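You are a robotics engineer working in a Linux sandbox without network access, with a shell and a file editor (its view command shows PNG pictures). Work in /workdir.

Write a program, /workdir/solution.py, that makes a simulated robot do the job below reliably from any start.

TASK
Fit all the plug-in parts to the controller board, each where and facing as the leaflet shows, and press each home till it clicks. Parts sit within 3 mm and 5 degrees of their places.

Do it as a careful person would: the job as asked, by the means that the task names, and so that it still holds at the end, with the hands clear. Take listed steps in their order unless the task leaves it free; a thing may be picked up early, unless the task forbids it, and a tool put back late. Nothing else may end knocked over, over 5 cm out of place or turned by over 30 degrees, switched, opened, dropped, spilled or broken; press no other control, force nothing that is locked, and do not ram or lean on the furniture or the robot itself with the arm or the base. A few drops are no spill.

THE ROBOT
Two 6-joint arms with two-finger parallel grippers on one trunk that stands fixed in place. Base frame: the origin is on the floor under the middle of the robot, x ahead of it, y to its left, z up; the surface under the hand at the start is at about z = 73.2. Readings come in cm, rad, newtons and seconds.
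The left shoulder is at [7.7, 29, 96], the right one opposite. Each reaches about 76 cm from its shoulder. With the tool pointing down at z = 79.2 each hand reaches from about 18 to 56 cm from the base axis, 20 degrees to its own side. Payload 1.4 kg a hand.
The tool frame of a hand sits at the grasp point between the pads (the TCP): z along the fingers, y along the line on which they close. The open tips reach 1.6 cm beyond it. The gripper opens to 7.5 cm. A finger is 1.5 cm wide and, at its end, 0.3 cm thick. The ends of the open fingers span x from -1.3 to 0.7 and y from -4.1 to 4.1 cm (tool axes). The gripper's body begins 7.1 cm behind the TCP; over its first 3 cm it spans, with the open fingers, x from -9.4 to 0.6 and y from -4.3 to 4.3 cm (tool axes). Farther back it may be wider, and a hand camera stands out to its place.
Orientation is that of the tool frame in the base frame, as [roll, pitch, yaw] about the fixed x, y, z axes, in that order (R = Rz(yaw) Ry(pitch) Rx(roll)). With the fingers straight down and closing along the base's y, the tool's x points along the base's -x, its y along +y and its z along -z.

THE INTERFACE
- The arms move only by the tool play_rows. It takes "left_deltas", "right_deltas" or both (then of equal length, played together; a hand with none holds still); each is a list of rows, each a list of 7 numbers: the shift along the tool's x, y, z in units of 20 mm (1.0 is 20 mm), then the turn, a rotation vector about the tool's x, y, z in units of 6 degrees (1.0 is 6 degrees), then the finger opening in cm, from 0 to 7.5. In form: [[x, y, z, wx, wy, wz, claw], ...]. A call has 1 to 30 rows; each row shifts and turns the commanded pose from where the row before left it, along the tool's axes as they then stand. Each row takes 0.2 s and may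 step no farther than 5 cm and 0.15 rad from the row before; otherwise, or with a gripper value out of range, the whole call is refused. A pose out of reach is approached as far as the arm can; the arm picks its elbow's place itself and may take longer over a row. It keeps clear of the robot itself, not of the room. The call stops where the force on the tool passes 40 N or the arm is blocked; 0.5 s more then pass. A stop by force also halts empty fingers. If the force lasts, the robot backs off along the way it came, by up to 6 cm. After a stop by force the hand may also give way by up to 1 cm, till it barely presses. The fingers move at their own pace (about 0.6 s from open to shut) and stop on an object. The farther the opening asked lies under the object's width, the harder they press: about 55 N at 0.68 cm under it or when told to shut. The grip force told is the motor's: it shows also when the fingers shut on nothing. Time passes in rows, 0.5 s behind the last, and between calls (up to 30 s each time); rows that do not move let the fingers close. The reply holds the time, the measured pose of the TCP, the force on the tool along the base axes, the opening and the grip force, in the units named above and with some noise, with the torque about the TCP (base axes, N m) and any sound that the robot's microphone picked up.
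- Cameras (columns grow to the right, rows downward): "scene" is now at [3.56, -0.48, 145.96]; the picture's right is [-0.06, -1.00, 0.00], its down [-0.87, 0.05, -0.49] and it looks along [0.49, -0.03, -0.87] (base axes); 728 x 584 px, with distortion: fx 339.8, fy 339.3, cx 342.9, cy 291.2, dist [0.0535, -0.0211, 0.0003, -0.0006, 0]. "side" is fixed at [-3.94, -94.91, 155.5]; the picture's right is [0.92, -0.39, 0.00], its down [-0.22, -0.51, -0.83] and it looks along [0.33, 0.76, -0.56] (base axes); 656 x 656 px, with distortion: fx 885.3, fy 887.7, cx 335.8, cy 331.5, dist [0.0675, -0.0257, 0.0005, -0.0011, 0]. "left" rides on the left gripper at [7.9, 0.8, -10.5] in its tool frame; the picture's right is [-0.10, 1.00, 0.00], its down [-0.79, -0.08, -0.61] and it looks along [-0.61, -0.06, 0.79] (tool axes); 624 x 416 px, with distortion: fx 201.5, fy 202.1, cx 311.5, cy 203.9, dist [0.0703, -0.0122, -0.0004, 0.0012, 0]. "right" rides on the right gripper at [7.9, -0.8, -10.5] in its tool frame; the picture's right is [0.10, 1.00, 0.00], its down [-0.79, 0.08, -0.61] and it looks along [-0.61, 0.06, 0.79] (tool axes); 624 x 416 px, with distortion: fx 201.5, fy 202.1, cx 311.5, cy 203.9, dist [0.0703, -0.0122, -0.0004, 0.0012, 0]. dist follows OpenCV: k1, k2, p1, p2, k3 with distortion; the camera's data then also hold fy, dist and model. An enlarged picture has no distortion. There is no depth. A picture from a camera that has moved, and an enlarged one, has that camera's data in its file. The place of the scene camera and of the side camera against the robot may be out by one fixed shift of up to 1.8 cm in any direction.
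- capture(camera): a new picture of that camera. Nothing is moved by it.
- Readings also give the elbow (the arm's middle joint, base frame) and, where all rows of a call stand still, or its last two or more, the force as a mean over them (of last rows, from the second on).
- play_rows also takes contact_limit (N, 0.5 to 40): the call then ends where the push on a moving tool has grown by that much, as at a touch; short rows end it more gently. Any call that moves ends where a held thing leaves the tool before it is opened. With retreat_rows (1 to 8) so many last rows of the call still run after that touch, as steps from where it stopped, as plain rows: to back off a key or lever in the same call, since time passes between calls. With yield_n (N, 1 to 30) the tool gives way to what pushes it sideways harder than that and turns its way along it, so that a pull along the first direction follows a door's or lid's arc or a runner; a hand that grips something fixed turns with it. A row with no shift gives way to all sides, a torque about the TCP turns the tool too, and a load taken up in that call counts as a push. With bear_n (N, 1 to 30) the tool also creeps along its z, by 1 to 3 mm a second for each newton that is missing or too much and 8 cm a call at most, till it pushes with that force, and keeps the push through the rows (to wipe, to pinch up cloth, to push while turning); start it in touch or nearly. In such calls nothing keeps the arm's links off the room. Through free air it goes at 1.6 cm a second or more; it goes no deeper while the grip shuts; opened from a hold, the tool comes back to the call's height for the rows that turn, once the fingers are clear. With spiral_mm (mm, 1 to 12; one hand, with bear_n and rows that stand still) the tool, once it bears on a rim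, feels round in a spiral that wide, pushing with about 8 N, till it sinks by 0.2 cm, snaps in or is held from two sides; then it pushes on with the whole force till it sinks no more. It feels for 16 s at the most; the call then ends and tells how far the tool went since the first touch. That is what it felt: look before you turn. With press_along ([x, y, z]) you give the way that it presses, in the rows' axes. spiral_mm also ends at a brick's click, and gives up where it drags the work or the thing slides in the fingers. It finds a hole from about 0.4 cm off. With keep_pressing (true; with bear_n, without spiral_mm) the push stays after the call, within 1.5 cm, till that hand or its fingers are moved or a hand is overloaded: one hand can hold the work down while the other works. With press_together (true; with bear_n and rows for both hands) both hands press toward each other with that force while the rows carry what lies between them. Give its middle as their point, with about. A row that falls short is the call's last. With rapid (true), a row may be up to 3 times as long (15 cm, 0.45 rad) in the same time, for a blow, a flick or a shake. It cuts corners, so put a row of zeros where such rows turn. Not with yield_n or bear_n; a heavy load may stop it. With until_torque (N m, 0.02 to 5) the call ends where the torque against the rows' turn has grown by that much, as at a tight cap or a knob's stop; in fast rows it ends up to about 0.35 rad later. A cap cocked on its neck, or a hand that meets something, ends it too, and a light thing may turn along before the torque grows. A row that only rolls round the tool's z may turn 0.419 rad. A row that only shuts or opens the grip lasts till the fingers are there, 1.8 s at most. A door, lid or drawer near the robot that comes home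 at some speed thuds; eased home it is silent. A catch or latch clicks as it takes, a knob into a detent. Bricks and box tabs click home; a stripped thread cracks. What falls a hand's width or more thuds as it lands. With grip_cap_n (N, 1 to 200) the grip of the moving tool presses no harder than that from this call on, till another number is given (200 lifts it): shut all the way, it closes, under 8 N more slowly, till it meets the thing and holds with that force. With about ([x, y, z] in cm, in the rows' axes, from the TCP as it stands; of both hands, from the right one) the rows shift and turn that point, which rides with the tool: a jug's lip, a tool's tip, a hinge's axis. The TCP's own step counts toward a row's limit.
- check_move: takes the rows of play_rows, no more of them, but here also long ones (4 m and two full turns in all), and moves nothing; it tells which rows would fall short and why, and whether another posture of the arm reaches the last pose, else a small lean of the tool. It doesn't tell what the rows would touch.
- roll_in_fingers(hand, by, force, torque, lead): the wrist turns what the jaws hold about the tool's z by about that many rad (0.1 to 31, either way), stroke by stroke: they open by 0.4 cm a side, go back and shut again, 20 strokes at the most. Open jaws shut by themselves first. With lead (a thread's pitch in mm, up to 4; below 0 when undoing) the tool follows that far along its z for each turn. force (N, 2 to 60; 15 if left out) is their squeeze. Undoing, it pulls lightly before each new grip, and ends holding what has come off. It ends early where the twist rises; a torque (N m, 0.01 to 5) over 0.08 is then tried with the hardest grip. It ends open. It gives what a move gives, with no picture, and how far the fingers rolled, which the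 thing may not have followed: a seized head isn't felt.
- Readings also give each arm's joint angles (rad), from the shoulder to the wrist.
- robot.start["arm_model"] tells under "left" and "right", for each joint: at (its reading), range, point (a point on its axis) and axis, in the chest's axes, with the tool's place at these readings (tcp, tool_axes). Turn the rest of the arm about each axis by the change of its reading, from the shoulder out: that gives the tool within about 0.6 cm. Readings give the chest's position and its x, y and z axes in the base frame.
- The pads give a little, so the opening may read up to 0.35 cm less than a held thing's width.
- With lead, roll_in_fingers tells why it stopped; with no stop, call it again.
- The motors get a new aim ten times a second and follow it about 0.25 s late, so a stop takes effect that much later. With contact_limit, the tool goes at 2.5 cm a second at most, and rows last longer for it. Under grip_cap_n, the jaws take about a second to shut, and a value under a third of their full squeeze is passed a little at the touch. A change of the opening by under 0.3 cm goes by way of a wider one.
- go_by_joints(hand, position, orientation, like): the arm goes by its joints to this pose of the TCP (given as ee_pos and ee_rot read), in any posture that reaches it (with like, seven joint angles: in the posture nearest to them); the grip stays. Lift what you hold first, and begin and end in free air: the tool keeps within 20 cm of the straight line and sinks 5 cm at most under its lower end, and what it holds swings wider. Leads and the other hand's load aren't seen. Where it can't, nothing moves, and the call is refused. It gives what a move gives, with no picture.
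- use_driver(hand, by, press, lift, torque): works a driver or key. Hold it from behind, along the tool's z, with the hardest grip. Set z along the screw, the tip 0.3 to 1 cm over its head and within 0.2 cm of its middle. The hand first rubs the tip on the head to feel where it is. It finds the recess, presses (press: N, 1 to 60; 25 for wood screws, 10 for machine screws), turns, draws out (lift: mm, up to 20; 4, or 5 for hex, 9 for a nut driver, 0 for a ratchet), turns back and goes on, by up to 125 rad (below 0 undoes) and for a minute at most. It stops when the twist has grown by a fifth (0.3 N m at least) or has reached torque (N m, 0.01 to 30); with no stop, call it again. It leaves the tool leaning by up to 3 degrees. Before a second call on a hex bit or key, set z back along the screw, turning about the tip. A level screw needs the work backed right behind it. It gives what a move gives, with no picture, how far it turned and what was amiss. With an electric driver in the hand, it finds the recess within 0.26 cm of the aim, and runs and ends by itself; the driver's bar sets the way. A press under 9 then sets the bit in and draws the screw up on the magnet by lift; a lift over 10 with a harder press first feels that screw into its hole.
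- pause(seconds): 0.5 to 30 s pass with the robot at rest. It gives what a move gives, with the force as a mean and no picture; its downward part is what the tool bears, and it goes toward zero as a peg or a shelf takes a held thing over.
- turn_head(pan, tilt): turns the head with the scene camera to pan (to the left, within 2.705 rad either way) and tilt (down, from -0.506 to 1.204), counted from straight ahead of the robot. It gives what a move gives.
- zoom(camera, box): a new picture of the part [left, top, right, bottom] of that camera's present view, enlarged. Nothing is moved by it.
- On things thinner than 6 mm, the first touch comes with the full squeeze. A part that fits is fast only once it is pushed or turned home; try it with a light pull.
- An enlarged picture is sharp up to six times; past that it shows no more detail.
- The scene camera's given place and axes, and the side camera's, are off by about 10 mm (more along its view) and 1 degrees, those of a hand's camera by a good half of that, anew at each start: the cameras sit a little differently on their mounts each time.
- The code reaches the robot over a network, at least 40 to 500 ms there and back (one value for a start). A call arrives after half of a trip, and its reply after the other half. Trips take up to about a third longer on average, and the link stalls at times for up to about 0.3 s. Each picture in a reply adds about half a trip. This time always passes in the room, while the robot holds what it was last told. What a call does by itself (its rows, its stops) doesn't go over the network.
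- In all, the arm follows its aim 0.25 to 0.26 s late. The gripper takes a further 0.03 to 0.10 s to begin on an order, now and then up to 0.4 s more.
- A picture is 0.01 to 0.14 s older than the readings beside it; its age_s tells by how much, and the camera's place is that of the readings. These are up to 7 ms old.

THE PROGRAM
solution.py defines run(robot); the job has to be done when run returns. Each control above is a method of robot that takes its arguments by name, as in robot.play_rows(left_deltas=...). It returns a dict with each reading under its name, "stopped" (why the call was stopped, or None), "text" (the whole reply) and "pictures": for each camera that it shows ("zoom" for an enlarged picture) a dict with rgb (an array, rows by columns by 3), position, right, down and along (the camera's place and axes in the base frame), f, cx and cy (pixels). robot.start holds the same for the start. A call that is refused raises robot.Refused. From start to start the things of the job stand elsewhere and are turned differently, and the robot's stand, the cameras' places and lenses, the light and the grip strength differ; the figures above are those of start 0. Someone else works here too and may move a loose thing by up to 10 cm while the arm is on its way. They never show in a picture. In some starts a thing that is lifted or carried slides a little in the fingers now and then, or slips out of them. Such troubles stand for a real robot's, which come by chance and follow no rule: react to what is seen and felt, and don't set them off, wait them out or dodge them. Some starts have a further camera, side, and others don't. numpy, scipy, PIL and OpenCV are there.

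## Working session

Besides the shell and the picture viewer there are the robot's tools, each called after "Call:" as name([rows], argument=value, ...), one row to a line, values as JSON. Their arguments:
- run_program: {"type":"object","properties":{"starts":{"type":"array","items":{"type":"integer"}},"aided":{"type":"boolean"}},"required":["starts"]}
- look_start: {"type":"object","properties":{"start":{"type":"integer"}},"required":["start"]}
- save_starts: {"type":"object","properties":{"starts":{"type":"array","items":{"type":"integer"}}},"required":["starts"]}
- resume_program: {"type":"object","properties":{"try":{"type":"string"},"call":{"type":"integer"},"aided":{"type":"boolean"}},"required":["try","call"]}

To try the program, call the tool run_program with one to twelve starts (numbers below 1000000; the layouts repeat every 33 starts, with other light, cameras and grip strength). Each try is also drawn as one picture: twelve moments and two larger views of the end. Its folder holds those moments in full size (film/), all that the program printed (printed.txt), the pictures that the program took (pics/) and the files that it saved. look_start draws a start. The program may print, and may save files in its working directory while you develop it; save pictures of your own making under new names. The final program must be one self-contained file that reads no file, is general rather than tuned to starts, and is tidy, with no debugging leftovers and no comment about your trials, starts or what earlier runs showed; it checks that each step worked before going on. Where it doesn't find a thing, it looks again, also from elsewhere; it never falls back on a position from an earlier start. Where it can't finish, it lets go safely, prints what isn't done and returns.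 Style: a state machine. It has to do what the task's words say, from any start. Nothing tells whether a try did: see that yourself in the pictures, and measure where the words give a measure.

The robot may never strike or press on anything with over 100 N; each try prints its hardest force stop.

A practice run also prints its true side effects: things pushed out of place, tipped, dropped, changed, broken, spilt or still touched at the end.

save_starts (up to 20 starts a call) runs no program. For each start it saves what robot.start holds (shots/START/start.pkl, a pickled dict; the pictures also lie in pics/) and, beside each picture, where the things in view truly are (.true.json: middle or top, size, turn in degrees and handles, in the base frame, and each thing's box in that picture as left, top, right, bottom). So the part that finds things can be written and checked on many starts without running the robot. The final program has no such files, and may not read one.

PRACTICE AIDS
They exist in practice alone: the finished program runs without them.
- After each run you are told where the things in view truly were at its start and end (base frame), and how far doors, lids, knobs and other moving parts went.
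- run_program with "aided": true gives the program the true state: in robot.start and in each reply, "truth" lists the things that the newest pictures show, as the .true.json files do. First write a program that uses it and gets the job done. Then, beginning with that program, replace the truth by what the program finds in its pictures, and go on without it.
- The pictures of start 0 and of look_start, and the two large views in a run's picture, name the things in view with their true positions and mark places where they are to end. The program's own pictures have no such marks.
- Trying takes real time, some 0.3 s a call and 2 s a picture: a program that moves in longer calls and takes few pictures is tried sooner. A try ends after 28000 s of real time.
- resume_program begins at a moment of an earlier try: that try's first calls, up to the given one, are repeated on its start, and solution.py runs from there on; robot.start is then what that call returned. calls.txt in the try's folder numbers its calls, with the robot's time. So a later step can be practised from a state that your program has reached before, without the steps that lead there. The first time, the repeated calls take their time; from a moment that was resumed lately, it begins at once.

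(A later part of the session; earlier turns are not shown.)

```bash
cd /workdir; wc -l src/*.py; cat src/job.py
```

```text
   337 src/arms.py
   100 src/dev.py
    59 src/devlib.py
    18 src/devs.py
    55 src/exp2.py
    46 src/explib.py
   287 src/finder.py
   176 src/geom.py
   538 src/job.py
   296 src/moves.py
   386 src/plan.py
   185 src/scene.py
   242 src/things.py
   305 src/vision.py
  3030 total
from moves import *

# ---------------------------------------------------------------- the job's states

class Job:
    """Each state does one step, checks it and gives the next state."""

    TRIES = 14

    def __init__(self, robot):
        self.robot = robot
        self.arms = [Arm(robot, hand) for hand in SIDE]
        self.arms[0].partner, self.arms[1].partner = self.arms[::-1]
        self.loose = [Part(KINDS[name]) for _, name, _ in STEPS]
        self.fitted, self.given_up = {}, set()
        self.tries = [0] * len(STEPS)
        self.bench = self.calibration = self.board_model = self.head_view = None
        self.step = self.part = self.due = self.planner = self.plan = self.hold = self.seen = None
        self.gains = self.q = self.presses = None

    def run(self):
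        state = self.begin
        while state is not None:
            try:
                state = state()
            except Trouble as trouble:
                print("Trying again:", trouble)
                state = self.recover

    # ------------------------------------------------------------ helpers

    def others(self, part):
        return [p for p in self.loose + list(self.fitted.values()) if p is not part and p.T is not None]

    def seats(self, step):
        seat = self.bench.board.T @ pose(None, STEPS[step][2])
        return [seat, seat @ pose(rz(math.pi))][:1 + KINDS[STEPS[step][1]].reversible]

    def step_of(self, part):
        """The first open step for a part's kind."""
        return next(k for k, step in enumerate(STEPS) if step[1] == part.kind.name and k not in self.fitted)

    def planner_for(self, part, due, without=None):
        others = [p for p in self.others(part) if p is not without]
        return Planner(self.arms, self.bench, part, others, self.seats(self.step_of(part)), due)

    def travel(self, arm, goal, **options):
        held = self.hold if self.hold is not None and self.hold.arm is arm else None
        relief = self.bench.relief.with_things(self.others(self.hold and self.hold.part))
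        if held:
            options["load"] = held.load
        travel(arm, relief, self.bench.table, goal, pace=1.2 if held else 1.8, **options)

    def parked(self, arm):
        return np.abs(arm.joints - PARK).max() < 0.2

    def park(self, arm):
        if not self.parked(arm):
            self.travel(arm, forward(arm.hand, PARK), rest=0)
        if arm.adrift:
            arm.jump(PARK)

    def over_board(self, part, margin):
        P = apply(inv(self.bench.board.T) @ part.T, part.model.points(*part.model.edge_points(0.5)[:2]))
        return bool(np.all(np.abs(P[:, :2]) < BOARD.hi[0, :2] + margin, axis=1).any())

    def stuck(self, part):
        """Whether a part reaches both over and under the board."""
        heights = apply(part.T, part.model.corners)[:, 2] - self.bench.board.T[2, 3]
        return self.over_board(part, 0.1) and heights.min() < -0.5 and heights.max() > 0

    def rested(self, part, T):
        """A pose as a hand sees it, brought to the height of what the part lies on."""
        corners = apply(T, part.model.corners)
        gap = (corners[:, 2] - self.bench.relief.at(corners)).min()
        return shifted(T, -UP * gap) if abs(gap) < 0.55 else T

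    def check_hold(self):
        hold, model = self.hold, self.part.model
        if not hold.see(hold.arm.look(apply(hold.T, model.centre), zoom_for(model, 15))):
            raise Trouble("the %s isn't in the fingers as it should be" % self.part.kind.name)

    def survey(self):
        """Take the head camera's enlarged picture of the bench and find the board in it."""
        for pan, tilt in ((0.0, 1.05), (0.0, 0.95), (0.25, 1.1), (-0.25, 1.1)):
            self.robot.turn_head(pan=pan, tilt=tilt)
            lens, tiles = self.robot.start["pictures"]["scene"], []
            half = np.array(lens["rgb"].shape[1::-1]) / SURVEY_F / 2
            for middle in itertools.product((-0.6, -0.19, 0.22, 0.63), (-0.135, 0.2)):
                frame = np.concatenate([middle - half, middle + half]) * lens["f"] + [lens["cx"], lens["cy"]] * 2
                tiles.append(Picture.of(self.robot.zoom(camera="scene", box=frame.round().astype(int).tolist())["pictures"]["zoom"]))
            picture = stitch(tiles)
            board = find_board(picture) if self.head_view is None else self.board_again(picture)
            if board.support > 0.4:
                if self.head_view is None:
                    self.gains = white_gains(picture, board.T)
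                picture.balance(self.gains)
                self.head_view = picture, board.T
                return True
        return False

    def board_again(self, picture):
        earlier, C = self.head_view
        return find_near(self.board_model, picture, inv(picture.T) @ earlier.T @ C, 12, prior=information(0.01, 0.5), pixels=4.0)

    # ------------------------------------------------------------ getting ready

    def begin(self):
        for arm in self.arms:
            arm.jump(PARK)
        if not self.survey():
            print("The board is not to be seen.")
            return self.finish
        picture, C = self.head_view
        T = picture.T @ C
        board = pose(rz(math.atan2(T[1, 0], T[0, 0])), (*T[:2, 3], TABLE_GUESS + BOARD_HEIGHT))
        self.bench, self.board_model = Bench(picture, board @ inv(C), board), BOARD
        self.calibration = Calibration(self.arms, board)
        return self.calibrate

    def calibrate(self):
        """Learn each arm's errors from views of the board."""
        for arm in self.arms:
            good, gains = 0, []
            for k, view in enumerate(views_of(arm, self.bench.relief, self.bench.board.T[:3, 3], 27)):
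                self.travel(arm, view, rest=2)
                picture = arm.look(None, 2.4)
                if k == 0:
                    arm.find_fingers([picture])
                    arm.add_fingers(picture)
                turns = (0,) if good > 1 else (0, -0.06, 0.06, -0.12, 0.12)
                got = find_near(BOARD, picture, inv(arm.camera()) @ self.calibration.board, 30 if good > 1 else 90, turns)
                if got.support > 0.5:
                    self.calibration.add(arm, picture, got)
                    gains.append(white_gains(picture, got.T))
                    good += 1
                if good == 4:
                    break
            arm.gains = np.median([g for g in gains if g is not None] or [1.0], axis=0)
            self.park(arm)
        self.calibration.fix_board()
        picture, C = self.head_view
        self.bench = Bench(picture, self.calibration.board @ inv(C), self.calibration.board)
        return self.find_parts

    def look_around(self):
        for arm in self.arms:
            self.park(arm)
        self.survey()
        return self.find_parts

    def find_parts(self):
        """Keep the loose parts that still lie where they were, and search for the others."""
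        picture, C = self.head_view
        sweep = Sweep(picture, self.bench.board.T @ inv(C), self.bench, list(self.fitted.values()), 85.0)
        for part in self.loose:
            if part.T is not None and not sweep.confirm(part):
                part.T = None
        sweep.find([part for part in self.loose if part.T is None])
        return self.choose

    def search(self):
        """Look over the bench from close by for a part that the head's camera hasn't found."""
        self.tries[self.step] += 2
        part = next(p for p in self.loose if p.kind.name == STEPS[self.step][1])
        board, table = self.bench.board.T, self.bench.table
        places = [np.array([x, y, table]) for x, y in grid((26, board[1, 3] - 40), (63, board[1, 3] + 41), 18).reshape(-1, 2)]
        last = part.ghosts[-1] if part.ghosts else self.bench.foams[0].middle if self.bench.foams else board[:3, 3]
        while places:
            place = places.pop(int(np.argmin([np.linalg.norm(p - last) for p in places])))
            arm = self.arms[int(place[1] < 0)]
            for view in views_of(arm, self.bench.relief, place, 24)[:1]:
                self.park(arm.partner)
                self.travel(arm, view, claw=7.5, rest=2)
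                sweep = Sweep(arm.look(place, 2.4), arm.camera(), self.bench, self.others(part), 26.0)
                if not sweep.find([part]) and part.score > Sweep.SURE:
                    return self.choose
                part.T = None
        part.ghosts = part.ghosts[-1:]
        return self.look_around

    # ------------------------------------------------------------ choosing

    def choose(self):
        """First clear the board of loose parts, then take the leaflet's next step."""
        open_steps = [k for k in range(len(STEPS)) if k not in self.fitted and k not in self.given_up]
        if not open_steps:
            return self.finish
        self.step = open_steps[0]
        name, kind, _ = STEPS[self.step]
        if self.tries[self.step] >= self.TRIES:
            self.given_up.add(self.step)
            return self.choose
        placed = [part for part in self.loose if part.T is not None]
        in_the_way = [part for part in placed if self.over_board(part, 0.5) and part.moves < 6]
        if in_the_way:
            self.part, self.due = max(in_the_way, key=lambda p: p.middle[2] - 9 * self.stuck(p) - 3 * p.moves), False
< truncated lines 245-298 >
...          self.plan = self.plan_pick(arm)
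            if self.part is part and self.plan.arm is arm and alike(part.T @ self.plan.grasp.G, back(arm.tool, -BACK_OFF))[0]:
                return self.straddle
        raise Trouble("no steady view of the " + self.part.kind.name)

    def straddle(self):
        """Bring the open fingers round the part."""
        arm, grasp, relief = self.plan.arm, self.plan.grasp, self.planner.relief
        planned, tool = self.part.T @ grasp.G[0], self.seen @ grasp.G[0]
        claw = opening_for(relief, planned, grasp.width[0])
        depth = TIP - apply(inv(grasp.G[0]), grasp.contact[0])[2]
        arm.reach(back(tool, 2 * depth + 0.6), 0.12 if claw < grasp.width[0] + 0.9 else 0.3, claw=claw)
        if clearance(relief, planned[None], claw, TIP_POINTS, 0.0)[0] < 0.16 and depth < 0.3:
            return self.nestle
        arm.reach(tool, 0.15, pace=0.5)
        if (inv(arm.tool) @ tool)[2, 3] > depth + 0.25:
            raise Trouble("the fingers don't get round the " + self.part.kind.name)
        return self.grasp

    def nestle(self):
        """Set the fingertips down beside a thin part, and shift them till the picture shows them at the right place."""
        part, arm, grasp, tips = self.part, self.plan.arm, self.plan.grasp, pose(None, (0, 0, TIP))
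        centre, tolerances = part.model.centre, (0.3, 0.3, 0.4) if self.plan.action in ("put", "drop") else (0.14, 0.14, 0.2, 0.3, 0.4)
        for attempt, tolerance in enumerate(tolerances):
            if attempt:
                arm.reach(shifted(self.seen @ grasp.G[0], 0.5 * UP), 0.35, pace=0.5)
            land(arm, tips, self.seen @ grasp.G[0] @ tips, 1.0)
            drift = (apply(self.seen, centre) - part.middle) * (1, 1, 0)
            picture, V = arm.look(apply(self.seen, centre), zoom_for(part.model, 14)), inv(arm.camera())
            picture.blockers += [(thing.model, V @ shifted(thing.T, drift)) for thing in [self.bench.board] + self.others(part)]
            got = find_near(part.model, picture, V @ self.seen, 25, prior=information(0.03, 0.2))
            if got.support < 0.33:
                break
            gap = clearance(self.planner.relief, shifted(arm.tool, -drift)[None], arm.claw, TIP_POINTS, 0.0)[0]
            self.seen = at_height(arm.camera(), arm.camera() @ got.T, centre, part.middle[2] + gap * (gap < 0.3))
            miss = (inv(self.seen @ grasp.G[0] @ tips) @ arm.tool @ tips)[:3, 3]
            if gap < 0.3 and abs(miss[0]) < tolerance and abs(miss[1]) < (arm.claw - grasp.width[0]) / 2:
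                break
        arm.push(arm.joints, apply(arm.tool, tips[:3, 3]), -3 * UP, 0)
        return self.grasp

    def grasp(self):
        part, arm, grasp = self.part, self.plan.arm, self.plan.grasp
        arm.grip(0.0, 4)
        if not (arm.holds(grasp.width[0]) or self.plan.action == "drop" and arm.width > 0.05):
            raise Trouble("the fingers missed the " + part.kind.name)
        self.hold = Hold(arm, part, grasp, self.seen)
        return self.loosen if self.stuck(part) else self.lift

    def lift(self):
        arm = self.hold.arm
        start = arm.tool
        if self.plan.action == "drop" and self.over_board(self.part, 0.3) and self.part.middle[2] < self.bench.board.T[2, 3]:
            board = self.bench.board.T
            beyond = apply(inv(board), self.part.middle)[:2]
            k = int(np.argmax(np.abs(beyond) - BOARD.hi[0, :2]))
            arm.reach(shifted(start, 1.2 * np.sign(beyond[k]) * board[:3, k] + 0.3 * UP), pace=0.4)
        arm.reach(shifted(arm.tool, 3.5 * UP), pace=0.6)
        if arm.tool[2, 3] < start[2, 3] + 1.2:
            if self.over_board(self.part, 0.5):
                return self.loosen
            raise Trouble("the %s doesn't come up" % self.part.kind.name)
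        return self.put_down if self.plan.action == "drop" else self.inspect

    def loosen(self):
        """Walk a part that is stuck in the board out over its edge, twisting it to and fro under a push."""
        arm, board = self.hold.arm, self.bench.board.T
        way = WayOut(self.planner.relief, board, np.linalg.norm(self.part.model.high[:2]))
        tool, contact = arm.tool, apply(inv(self.hold.G), self.hold.grasp.contact[0])
        start = apply(tool, contact)
        for stroke in range(70):
            here = apply(arm.tool, contact)
            if here[2] > start[2] + 0.7:
                arm.reach(shifted(arm.tool, 2.5 * UP), pace=0.6)
                return self.inspect
            if arm.width < 0.6 * self.hold.width:
                break
            twisted = turned(tool, UP * 0.33 * (-1) ** stroke, start)
            q = arm.solve(shifted(twisted, (*(here - start)[:2], 0)))
            heading = board[:3, :3] @ way.heading(apply(inv(board), here))
            near_edge = (np.abs(apply(inv(board), here)[:2]) - BOARD.hi[0, :2]).max() > 0
            arm.push(q, here, 7 * heading + 8 * UP if near_edge else 12 * heading)
        self.part.T = self.hold.T
        self.hold = None
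        raise Trouble("the %s is still stuck" % self.part.kind.name)

    def inspect(self):
        """See how the part lies in the fingers."""
        self.check_hold()
        return self.decide

    def decide(self):
        hold = self.hold
        self.plan = self.planner.carry_on(hold.arm, hold.present_grasp, hold.lay)
        if self.plan.cost == np.inf:
            raise Trouble("no way on with the " + self.part.kind.name)
        return {"fit": self.align, "put": self.put_down, "pass": self.meet}[self.plan.action]

    # ------------------------------------------------------------ putting down and passing on

    def put_down(self):
        hold, arm = self.hold, self.hold.arm
        tool = self.plan.T @ hold.G
        self.travel(arm, shifted(tool, 2 * UP))
        if arm.width < 0.25 * hold.width:
            raise Trouble("the %s has slipped" % self.part.kind.name)
        arm.reach(shifted(tool, -0.3 * UP), pace=0.35)
        self.part.T = self.rested(self.part, hold.T)
        self.let_go(arm, opening_for(self.planner.relief, tool, hold.width + 0.1))
        self.tries[self.step] += 0.5 * self.due
        return self.choose

    def let_go(self, arm, claw):
        arm.play([arm.aim] * 4, np.linspace(arm.width + 0.35, claw, 4))
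        self.hold = None
        arm.reach(back(arm.tool, 1.5), pace=0.4, rest=0)
        arm.reach(back(arm.tool, BACK_OFF - 1.5))

    def meet(self):
        """Hold the part out and bring the other hand before it."""
        hold, giver, taker, taken = self.hold, self.plan.arm, self.plan.taker, self.plan.taken
        self.travel(giver, self.plan.T @ hold.G)
        self.check_hold()
        self.seen = hold.T
        if not taker.allows([taker.solve(back(self.seen @ taken.G[0], distance)) for distance in (10, BACK_OFF, 2, -0.6)]):
            return self.meet_otherwise
        self.travel(taker, back(self.seen @ taken.G[0], BACK_OFF), claw=min(taken.width[0] + TAKER_SPARE, 7.5), rest=2)
        return self.take

    def meet_otherwise(self):
        self.part.failed_passes.append((self.plan.grasp.family[0], self.plan.taken.family[0]))
        self.park(self.plan.taker)
        self.tries[self.step] += 0.3
        if self.tries[self.step] >= self.TRIES:
            raise Trouble("the hands don't get together")
        return self.decide

    def take(self):
        """Close in on the part by sight and grip it. Its distance is seen least well, so a further try varies that."""
        hold, taker, taken, model = self.hold, self.plan.taker, self.plan.taken, self.part.model
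        depth, claw = TIP - apply(inv(taken.G[0]), taken.contact[0])[2], taker.claw
        for farther in (-0.1, -0.4, 0.2):
            for reach, distance in ((1.2, 2 * depth + 0.7), (0.4, 0.0)):
                picture = taker.look(apply(self.seen, model.centre), zoom_for(model, 17))
                got = passed_in(picture, inv(taker.camera()) @ self.seen, hold, reach)
                if got.support < 0.33:
                    break
                self.seen = taker.camera() @ shifted(got.T, farther * unit(apply(got.T, model.centre)))
                taker.reach(back(self.seen @ taken.G[0], distance), 0.15, pace=0.5)
            miss = apply(taker.tool, (0, 0, TIP)) - apply(self.seen @ taken.G[0], (0, 0, TIP))
            if got.support >= 0.33 and np.linalg.norm(miss) < 0.4:
                taker.grip(0.0, 4)
                if taker.holds(taken.width[0]):
                    return self.hand_over
                taker.grip(claw)
            taker.reach(back(self.seen @ taken.G[0], 3.0), pace=0.6)
            self.check_hold()
        return self.meet_otherwise

    def hand_over(self):
        hold, giver = self.hold, self.plan.arm
        passed = Hold(self.plan.taker, self.part, self.plan.taken, self.seen)
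        passed.lay = hold.lay
        self.let_go(giver, hold.width + GIVER_SPARE + 0.1)
        self.hold = passed
        self.park(giver)
        return self.inspect

    # ------------------------------------------------------------ fitting

    def sight(self, reach):
        """Look at the held part and the board together, and note the pose of the part's seat as this arm sees it."""
        hold, arm, model = self.hold, self.hold.arm, self.part.model
        picture = arm.look((apply(hold.T, model.centre) + 2 * self.plan.T[:3, 3]) / 3, zoom_for(model, 16))
        if not hold.see(picture):
            raise Trouble("the %s has slipped" % self.part.kind.name)
        C = inv(arm.camera()) @ self.seen @ inv(self.plan.T) @ self.bench.board.T
        got = board_in(self.board_model, picture, C, apply(inv(self.bench.board.T), self.plan.T[:3, 3]), reach)
        if got.support < 0.3:
            raise Trouble("the board is hidden")
        self.seen = arm.camera() @ got.T @ inv(self.bench.board.T) @ self.plan.T

    def align(self):
        hold, arm, kind = self.hold, self.hold.arm, self.part.kind
        self.seen, self.presses = self.plan.T, 0
        above = self.seen @ pose(None, UP * (kind.depth + 1.8))
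        self.travel(arm, above @ hold.G, rest=2)
        if np.linalg.norm((hold.T - above)[:3, 3]) > 1.7:
            raise Trouble("the hand doesn't get over the socket")
        self.sight(0.8)
        return self.set_on

    def set_on(self):
        """Set the pins lightly on the socket, again and again till the picture shows them in its mouth."""
        hold, arm, kind = self.hold, self.hold.arm, self.part.kind
        for attempt in range(10):
            if angle_between(hold.G, self.plan.grasp.G[0]) > 0.2:
                self.tries[self.step] += 1
                return self.decide
            rim, arm.sounds = self.seen @ pose(None, UP * kind.depth), ""
            arm.reach(shifted(rim, 0.5 * UP) @ hold.G, 0.35, pace=0.5)
            self.q = land(arm, inv(hold.G), rim, np.linalg.norm(kind.feet, axis=1).max())
            self.sight(0.4)
            if hold.touches(self.seen @ pose(None, UP * kind.depth)) > 0.35 or "snap" in arm.sounds:
                return self.press
            arm.reach(shifted(arm.tool, 1.0 * UP), pace=0.6, rest=0)
        raise Trouble("the %s doesn't find its socket" % kind.name)

    def press(self):
        """Press harder and harder till it clicks; the hardest only on a part that goes in."""
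        hold, arm = self.hold, self.hold.arm
        start = arm.tool[2, 3]
        for force in (14, 19, 24, 29, 34, 38):
            overloaded = arm.reply["stopped"] and "blocked" not in arm.reply["stopped"]
            if "snap" in arm.sounds or overloaded or force > 25 + 2 * self.tries[self.step] and arm.tool[2, 3] > start - 0.25:
                break
            arm.push(self.q, hold.T[:3, 3], -force * UP)
        arm.push(arm.joints, hold.T[:3, 3], -1 * UP, 1)
        if "snap" in arm.sounds:
            self.let_go(arm, opening_for(self.planner.relief, self.plan.T @ hold.G, hold.width + 0.1))
            return self.verify
        hold.weigh(1 - 0.9 * hold.centred)
        self.tries[self.step] += 0.5
        self.presses += 1
        if self.presses > 2:
            raise Trouble("the %s doesn't click" % self.part.kind.name)
        arm.reach(shifted(arm.tool, 1.5 * UP), pace=0.6)
        self.sight(0.4)
        return self.set_on

    def verify(self):
        """See that the part stays home, facing as it should, with the fingers off it."""
        part, arm, seat = self.part, self.plan.arm, inv(self.bench.board.T) @ self.plan.T
        picture = arm.look(self.seen[:3, 3], zoom_for(part.model, 19))
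        C, fingers = inv(arm.camera()) @ self.seen, picture.blockers
        picture.blockers = fingers + [(part.model, C)]
        board = board_in(self.board_model, picture, C @ inv(seat), seat[:3, 3], 0.4).T
        picture.blockers = fingers + [(self.board_model, board)]
        got = find_near(part.model, picture, board @ seat, 8, prior=information(0.03, 0.15))
        got = turned_round(part.kind, picture, got.T) or got
        off = inv(board @ seat) @ got.T
        part.T = self.plan.T @ off
        if got.support < 0.33 or np.linalg.norm(apply(off, part.kind.feet) - part.kind.feet, axis=1).max() > 0.42:
            raise Trouble("the %s isn't home" % part.kind.name)
        part.T = self.plan.T
        self.loose.remove(part)
        self.fitted[self.step] = part
        self.board_model = board_with([STEPS[k] for k in self.fitted])
        print("Fitted the %s (%s)." % (part.kind.name, STEPS[self.step][0]))
        return self.choose

    # ------------------------------------------------------------ trouble, and the end

    def recover(self):
        """Set down what is held, get the hands clear and look afresh."""
        self.tries[self.step] += 1
        if self.plan is not None and self.plan.arm is not None:
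            self.part.failed_grasps.append((self.plan.arm, self.plan.grasp.family[0]))
        if self.hold is not None and self.hold.arm.width < 0.05:
            self.hold = self.part.T = None
        for arm in self.arms:
            if not self.parked(arm) and (self.hold is None or self.hold.arm is not arm):
                arm.grip(min(max(arm.claw, arm.width + 0.7), 7.5))
                arm.reach(back(arm.tool, 3.5), pace=0.6)
                self.park(arm)
        if self.hold is not None:
            hold, arm = self.hold, self.hold.arm
            arm.reach(shifted(arm.tool, 2.5 * UP))
            self.plan = self.planner.set_down(arm, hold.present_grasp)
            if self.plan.cost < np.inf:
                self.put_down()
            else:
                self.let_go(arm, min(hold.width + 1.5, 7.5))
            self.part.T = None
        self.plan = None
        return self.look_around

    def finish(self):
        if self.bench is not None:
            for arm in self.arms:
                self.park(arm)
        for k, (name, kind, _) in enumerate(STEPS):
            if k not in self.fitted:
                print("Not done: the %s (%s)." % (kind, name))


def run(robot):
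    Job(robot).run()
```

```bash
cd /workdir; cat src/moves.py
```

```text
from plan import *

# ---------------------------------------------------------------- moves and looks that the job's states share

PARK = np.array([-0.8, -0.1, 1.75, 1.25, 0.0, 0.0])
TRAVEL_HEIGHT = 9.0
UP = np.array([0.0, 0.0, 1.0])
ALL_POINTS = np.vstack([TIP_POINTS[::4], BODY_POINTS])


class Trouble(Exception):
    """A step has not worked; the job lets go and looks afresh."""


def back(T, distance):
    return T @ pose(None, (0, 0, -distance))


def alike(tools, tool):
    """Which of some tool poses a hand reaches from another one by a small move."""
    return ((tools[:, :3, :3] * tool[:3, :3]).sum((1, 2)) > 2.6) & (np.linalg.norm(tools[:, :3, 3] - tool[:3, 3], axis=1) < 4.5)


def within_limits(arm, q):
    return np.clip(q, JOINT_LOW + arm.errors[OFFSET] + 0.03, JOINT_HIGH + arm.errors[OFFSET] - 0.03)


def room_along(arm, relief, path, load):
    """The least room that a gripper and its load (points in tool axes) have along a way through joint angles."""
    tools = np.array([forward(arm.hand, a + (b - a) * s) for a, b in zip(path, path[1:])
                      for s in np.linspace(0, 1, int(np.abs(b - a).max() / 0.05) + 2)])
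    points = np.vstack([ALL_POINTS, np.pad(load, ((0, 0), (0, 1)))]).astype(np.float32)
    x, y, z = placed_points(inv(arm.partner.tool) @ tools, arm.claw, points)
    beside = np.abs(y) - arm.partner.width / 2
    gaps = [hull.gap(x, y, z) for hull in BODY_HULLS] + [hull.gap(x, beside, z) for hull in FINGER_HULLS[1]]
    return min(clearance(relief, tools, arm.claw, points, 1.0).min(), np.min(gaps), body_room(arm.hand, tools).min())


def travel(arm, relief, table, goal, load=np.zeros((0, 3)), **options):
    """Go to a tool pose, over the things on the table and round the other gripper."""
    def above(T, height):
        return within_limits(arm, arm.solve(shifted(T, UP * max(table + height - T[2, 3], 0))))

    start, end, ways = arm.joints, within_limits(arm, arm.solve(goal)), []
    for cost, height in enumerate((0, TRAVEL_HEIGHT, TRAVEL_HEIGHT + 4, TRAVEL_HEIGHT + 9)):
        a, b = above(arm.tool, height), above(goal, height)
        ways.append((cost, [a, b]))
        for extra, detour in enumerate(((0, -0.25, 0.1), (-0.25, -0.25, 0.2), (-0.5, -0.5, 0.3))):
            ways.append((cost + extra + 1.5, [a, (a + b) / 2 + (*detour, 0, 0, 0), b]))
    enough = min(2.5, *(room_along(arm, relief, [q, q], load) - 0.2 for q in (start, end)))
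    best = -np.inf, None
    for _, way in sorted(ways, key=lambda w: w[0]):
        path = [start] + [q for q in way if min(np.abs(q - start).max(), np.abs(q - end).max()) > 0.02] + [end]
        inner = [start + (path[1] - start) * min(1, 0.12 / np.abs(path[1] - start).max()), *path[1:-1],
                 end + (path[-2] - end) * min(1, 0.12 / np.abs(path[-2] - end).max())] if np.abs(end - start).max() > 0.3 else None
        room = room_along(arm, relief, path, load) - enough
        if inner is not None:
            room = min(room, room_along(arm, relief, inner, load) - min(enough + 1.0, 2.5))
        best = max(best, (room, path), key=lambda found: found[0])
        if room >= 0:
            break
    arm.move(best[1][1:], **options)


def views_of(arm, relief, point, distance):
    """Tool poses from which a hand's camera has a point before it: the easiest one, then with joints as unlike as may be."""
    views = []
    for yaw, lean, side in itertools.product(np.radians(np.arange(-150, 151, 30)), (-0.35, 0, 0.35), (-0.35, 0, 0.35)):
        R = rz(yaw) @ ry(math.pi - lean) @ rx(side)
        T = pose(R, point - R @ apply(arm.mount, (0, 0, distance)) + R[:, 0] * 4)
        q = arm.solve(T)
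        room = min(clearance(relief, T[None], 7.5, ALL_POINTS, 4.0)[0], body_room(arm.hand, T))
        if joint_margin(q) > 0.15 and room > 0.18 * distance:
            views.append((T, q))
    chosen = []
    while views and len(chosen) < 7:
        merits = [min((np.linalg.norm((q - p) * (1, 1, 1, 1, 1, 0.5)) for _, p in chosen), default=joint_margin(q) - 0.2 * abs(q[5]))
                  for _, q in views]
        chosen.append(views.pop(int(np.argmax(merits))))
    return [T for T, _ in chosen]


def at_height(camera, T, point, height, share=1.0):
    """The pose T moved along the camera's line of sight so that its point comes (a share of the way) to a height."""
    place = apply(T, point)
    sight = unit(place - camera[:3, 3])
    return shifted(T, share * sight * (place[2] - height) / max(-sight[2], 0.5))


def zoom_for(model, distance):
    return float(np.clip(0.8 * distance / (model.radius + 2.0), 2.0, 4.5))


def locate(arm, part, bench, others):
    """A part's pose as a hand's camera sees it near its expected place; None if it isn't there."""
    distance = np.linalg.norm(part.middle - arm.camera()[:3, 3])
    picture = arm.look(part.middle, zoom_for(part.model, distance))
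    camera, model, known = arm.camera(), part.model, bench.things + others
    V = inv(camera)
    start = camera @ best_shift(model, picture, V @ part.T, 1.2 * picture.f / distance)
    middle = apply(start, model.centre)
    search = Search(part.kind, picture, camera, picture.project(apply(V, middle)), bench, known)
    found = [search.polish(T, False) for T in (start, turned(start, math.pi * start[:3, 2], middle))]
    found[0].score += 0.04
    if max(s.score for s in found) < 1.25 - 0.3 * part.kind.drab or max(s.edges for s in found) < 0.72:
        sweep = Sweep(picture, camera, bench, others, distance)
        for pixel in [picture.project(apply(V, part.middle))] + list(sweep.pixels(part.kind, False))[:2]:
            search = Search(part.kind, picture, camera, pixel, bench, known)
            found.append(search.polish(search.best()[0].T, False))
            found[-1].score -= 0.06 + 0.03 * np.linalg.norm(apply(found[-1].T, model.centre) - part.middle)
    best = max(found, key=lambda s: s.score)
    part.score = best.score
    return best.T if best.score > 0.75 else None


def colour_lead(picture, model, C, other):
    """By how much area (cm2) a picture's colours agree better with a model at the pose C than at another one."""
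    corners = picture.project(np.vstack([apply(C, model.outline), apply(other, model.outline)]))
    uv = grid(corners.min(0), corners.max(0), 0.05 * picture.f / C[2, 3])
    rays, rgb = picture.rays(uv).reshape(-1, 3), picture.sample(uv).reshape(-1, 3)
    depths, boxes, _ = np.stack([model.cast(C, rays), model.cast(other, rays)], 1)
    materials = model.material[boxes.astype(int)]
    k = np.flatnonzero((boxes >= 0).all(0) & (materials[0] != materials[1]) & picture.inside(uv).ravel())
    k = k[~picture.hidden(rays[k] * depths.max(0)[k, None])]
    return 0.05 ** 2 * (likeness(colour_misfit(rgb[k], materials[:, k])).sum(1) @ (1, -1))


def turned_round(kind, picture, C):
    """A part's fit when turned half round its upright, if the picture speaks for that rather than for the pose C."""
    def fitted(T):
        return fit(kind.model, [(picture, np.eye(4))], T, (5, 3, 2, 2), (T, information(0.03, 0.2)))

    if kind.reversible:
        return None
    kept = fitted(C)
    pivots = {spans[0] + spans[1] for spans, _ in kind.grips}
    other = max((fitted(kept.T @ pose(rz(math.pi), (x, 0, 0))) for x in pivots), key=lambda got: got.support)
    lead = ((kept.support - 0.35) * kept.count - (other.support - 0.35) * other.count) / max(kept.count, other.count, 1)
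    if not kind.drab:
        lead += 0.25 * np.clip(colour_lead(picture, kind.model, kept.T, other.T), -1, 1)
    return other if lead < -0.08 and other.support > 0.4 else None


class Hold:
    """A part in an arm's fingers, with its pose C as fitted in that hand's camera.

    A picture tells the part's distance poorly. belief weighs the errors that it may have, by how the part touched down."""

    ERRORS = np.linspace(-0.8, 0.8, 81)
    UNTOUCHED = 1 / (1 + ((ERRORS + 0.05) / 0.2) ** 2) ** 1.5
    SLIPS = ([((0, 0, 0), farther) for farther in (0, -0.4, 0.4)] +
             [((0, s * angle, 0), 0) for angle in (0.1, 0.22, 0.4, 0.6) for s in (-1, 1)] +
             [(s * angle * np.eye(3)[k], 0) for angle in (0.08, 0.18) for k in (2, 0) for s in (-1, 1)])

    def __init__(self, arm, part, grasp, T):
        """T is where the part was as the fingers closed; they square it up and bring it to their middle."""
        self.arm, self.part, self.grasp, self.lay = arm, part, grasp, part.T
        P = inv(arm.tool) @ T
        contact = apply(P, grasp.contact[0])
        across = P[:3, :3] @ grasp.G[0, :3, 1]
        P = shifted(turned(P, np.cross(across, (0, 1, 0)), contact), (0, -contact[1], 0))
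        self.C = self.anchor = inv(arm.camera_on_tool()) @ P
        self.width, self.support, self.belief, self.centred = arm.width, None, self.UNTOUCHED, None

    @property
    def sight_line(self):
        return unit(apply(self.C, self.part.model.centre))

    @property
    def error(self):
        return self.ERRORS[self.belief.argmax()]

    @property
    def in_camera(self):
        return shifted(self.C, self.sight_line * self.error)

    @property
    def T(self):
        return self.arm.camera() @ self.in_camera

    @property
    def G(self):
        """The tool's pose in the part's frame."""
        return inv(self.arm.camera_on_tool() @ self.in_camera)

    @property
    def present_grasp(self):
        """The grasp as it has turned out; it counts as poorer if the part has turned in the fingers."""
        G, meant, known = self.G, self.grasp, grasps_of(self.part.kind)
        nearest = np.argmax((known.G[:, :3, :3] * G[:3, :3]).sum((1, 2)))
        cost = meant.cost + 2 * max(angle_between(G, meant.G[0]) - 0.2, 0)
        return Grasps(G[None], meant.contact, meant.width, cost, known.family[[nearest]])

    @property
    def load(self):
        return apply(inv(self.G), self.part.model.outline)

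    def touches(self, rim):
        """Take in that the pins stand on a socket's rim, in its mouth or beside it. Gives the chance of the mouth."""
        kind, V = self.part.kind, inv(rim) @ self.arm.camera()
        misses = apply(V @ self.C, kind.feet) - kind.feet + self.ERRORS[:, None, None] * (V[:3, :3] @ self.sight_line)
        sunk, aside = -misses[..., 2].min(1), np.abs(misses[..., :2]).max((1, 2))
        self.centred = 1 / (1 + (aside / 0.115) ** 6)
        on_rim = 1 / (1 + (sunk / 0.07) ** 2) ** 1.5
        entered = np.maximum(1 / (1 + ((sunk - kind.give) / 0.12) ** 4), 0.5 * (sunk > -0.04) * (sunk < kind.give))
        self.weigh(self.centred * entered + (1 - self.centred) * (on_rim + 0.1 * (sunk > 0) * (aside > 0.25)))
        return self.centred @ self.belief / self.belief.sum()

    def weigh(self, likelihood):
        belief = self.belief * (likelihood + 0.02)
        self.belief = 0.97 * belief / belief.max() + 0.03 * self.UNTOUCHED

    def firmness(self, turn, shift):
        """The information that the pads give: they let the part turn and slide only in their own plane."""
        R, wobble = np.kron(np.eye(2), self.arm.camera_on_tool()[:3, :3]), 0.015 + 0.004 * self.part.model.radius
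        return R.T @ information((wobble, turn, wobble), (shift, 0.08, shift)) @ R

    def see(self, picture):
        """Follow the part in a picture of its hand's camera. False if it isn't in the fingers."""
        model = self.part.model
        best = fit(model, [(picture, np.eye(4))], self.C, (7, 4, 3, 2, 2), (self.anchor, self.firmness(0.03, 0.15)))
        if self.support is None or best.support < 0.85 * self.support:
            for got in self.slipped(picture):
                if got.support > best.support + 0.04 and got.count > 0.5 * best.count:
                    best, self.anchor, self.belief = got, got.T, self.UNTOUCHED
                if best.support > 0.75:
                    break
            if self.support is None:
                self.anchor = best.T
            other = turned_round(self.part.kind, picture, best.T)
            if other is not None:
                F, grasp = inv(other.T) @ best.T, self.grasp
                self.grasp = Grasps(F @ grasp.G, apply(F, grasp.contact), grasp.width, grasp.cost, grasp.family)
                best, self.anchor, self.belief, self.lay = other, other.T, self.UNTOUCHED, self.lay @ inv(F)
            self.support = best.support
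        self.C = best.T
        picture.blockers.append((model, self.C))
        return best.support > 0.33 and self.arm.holds(self.width)

    def slipped(self, picture):
        """The part's fits to a picture from the ways in which it may have slipped."""
        model, views, tool = self.part.model, [(picture, np.eye(4))], inv(self.arm.camera_on_tool())[:3, :3]
        contact, wide = apply(self.C, self.grasp.contact[0]), np.clip(0.008 * model.radius * picture.f, 7, 22)
        for turn, farther in self.SLIPS:
            start = shifted(turned(self.C, tool @ turn, contact), farther * self.sight_line)
            if model.radius < 4:
                start = best_shift(model, picture, start, 0.05 * picture.f)
                start = shifted(start, -tool[:, 1] * (tool[:, 1] @ (apply(start, self.grasp.contact[0]) - contact)) * 0.5)
            yield fit(model, views, start, (wide, 0.6 * wide, 0.4 * wide, 3, 2, 2), (start, self.firmness(0.08, 0.25)))


def passed_in(picture, C, hold, reach):
    """The fitted pose of a part that the other hand holds, within reach of the pose C in this picture."""
    model, fingers = hold.part.model, picture.blockers
    picture.blockers = fingers + gripper_hulls(C @ hold.G, hold.arm.width)
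    C = best_shift(model, picture, C, reach * picture.f / 17)
    picture.blockers = fingers + gripper_hulls(C @ hold.G, hold.arm.width)
    return fit(model, [(picture, np.eye(4))], C, (7, 4, 3, 2, 2), (C, information(0.02, 0.25)))


def board_in(model, picture, C, place, reach):
    """The board's fitted pose in a hand's picture. It is turned as in C, with its point place likely within reach of there."""
    fits = []
    for radius in np.array([reach, 1.5]) * picture.f / apply(C, place)[2]:
        start = shifted(C, apply(best_shift(model, picture, C, radius), place) - apply(C, place))
        fits.append(fit(model, [(picture, np.eye(4))], start, (6, 4, 2.5, 2), (start, information(0.005, 0.25))))
        if fits[-1].support > 0.5:
            break
    return max(fits, key=lambda got: got.support)


def land(arm, carried, rim, span):
    """Bring a pose that rides on the tool over the pose rim with the wrist, then lower it with the shoulder alone
    and press lightly. A turn about the upright counts by span. Gives the joint angles at the touch."""
    def outlook():
        T = arm.tool @ carried
        J, axes = point_jacobian(arm.hand, arm.joints, T[:3, 3]), arm_chain(arm.hand, arm.joints)[2]
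        J = np.vstack([J, span * axes[:, 2]])
        off = np.append(T[:3, 3] - rim[:3, 3], span * rotvec(T @ inv(rim))[2])
        fall = J[:, 1] / J[2, 1]
        return (off - fall * off[2])[[0, 1, 3]], (J - np.outer(fall, J[2]))[[0, 1, 3]], off[2] / J[2, 1], J[2, 1]

    def wanted():
        miss, slide = outlook()[:2]
        change = np.zeros(6)
        change[3:] = np.linalg.solve(slide[:, 3:], -miss)
        return np.where(np.abs(change) * np.linalg.norm(slide, axis=0) > 0.045, change, 0)

    arm.creep(wanted, 6)
    height, rate = outlook()[2:]
    q = arm.joints - height * np.eye(6)[1]
    aims = np.tile(arm.stance.read + np.clip(arm.aim - arm.stance.read, *(0.6 * arm.lag)), (4, 1))
    aims[:, 1] = arm.motor_angles(q)[1] + arm.lead(q, np.ones(6))[1] + np.linspace(height, -0.5 / rate, 5)[1:]
    arm.play(aims)
    arm.push(q, (arm.tool @ carried)[:3, 3], -7 * UP)
    return q
```

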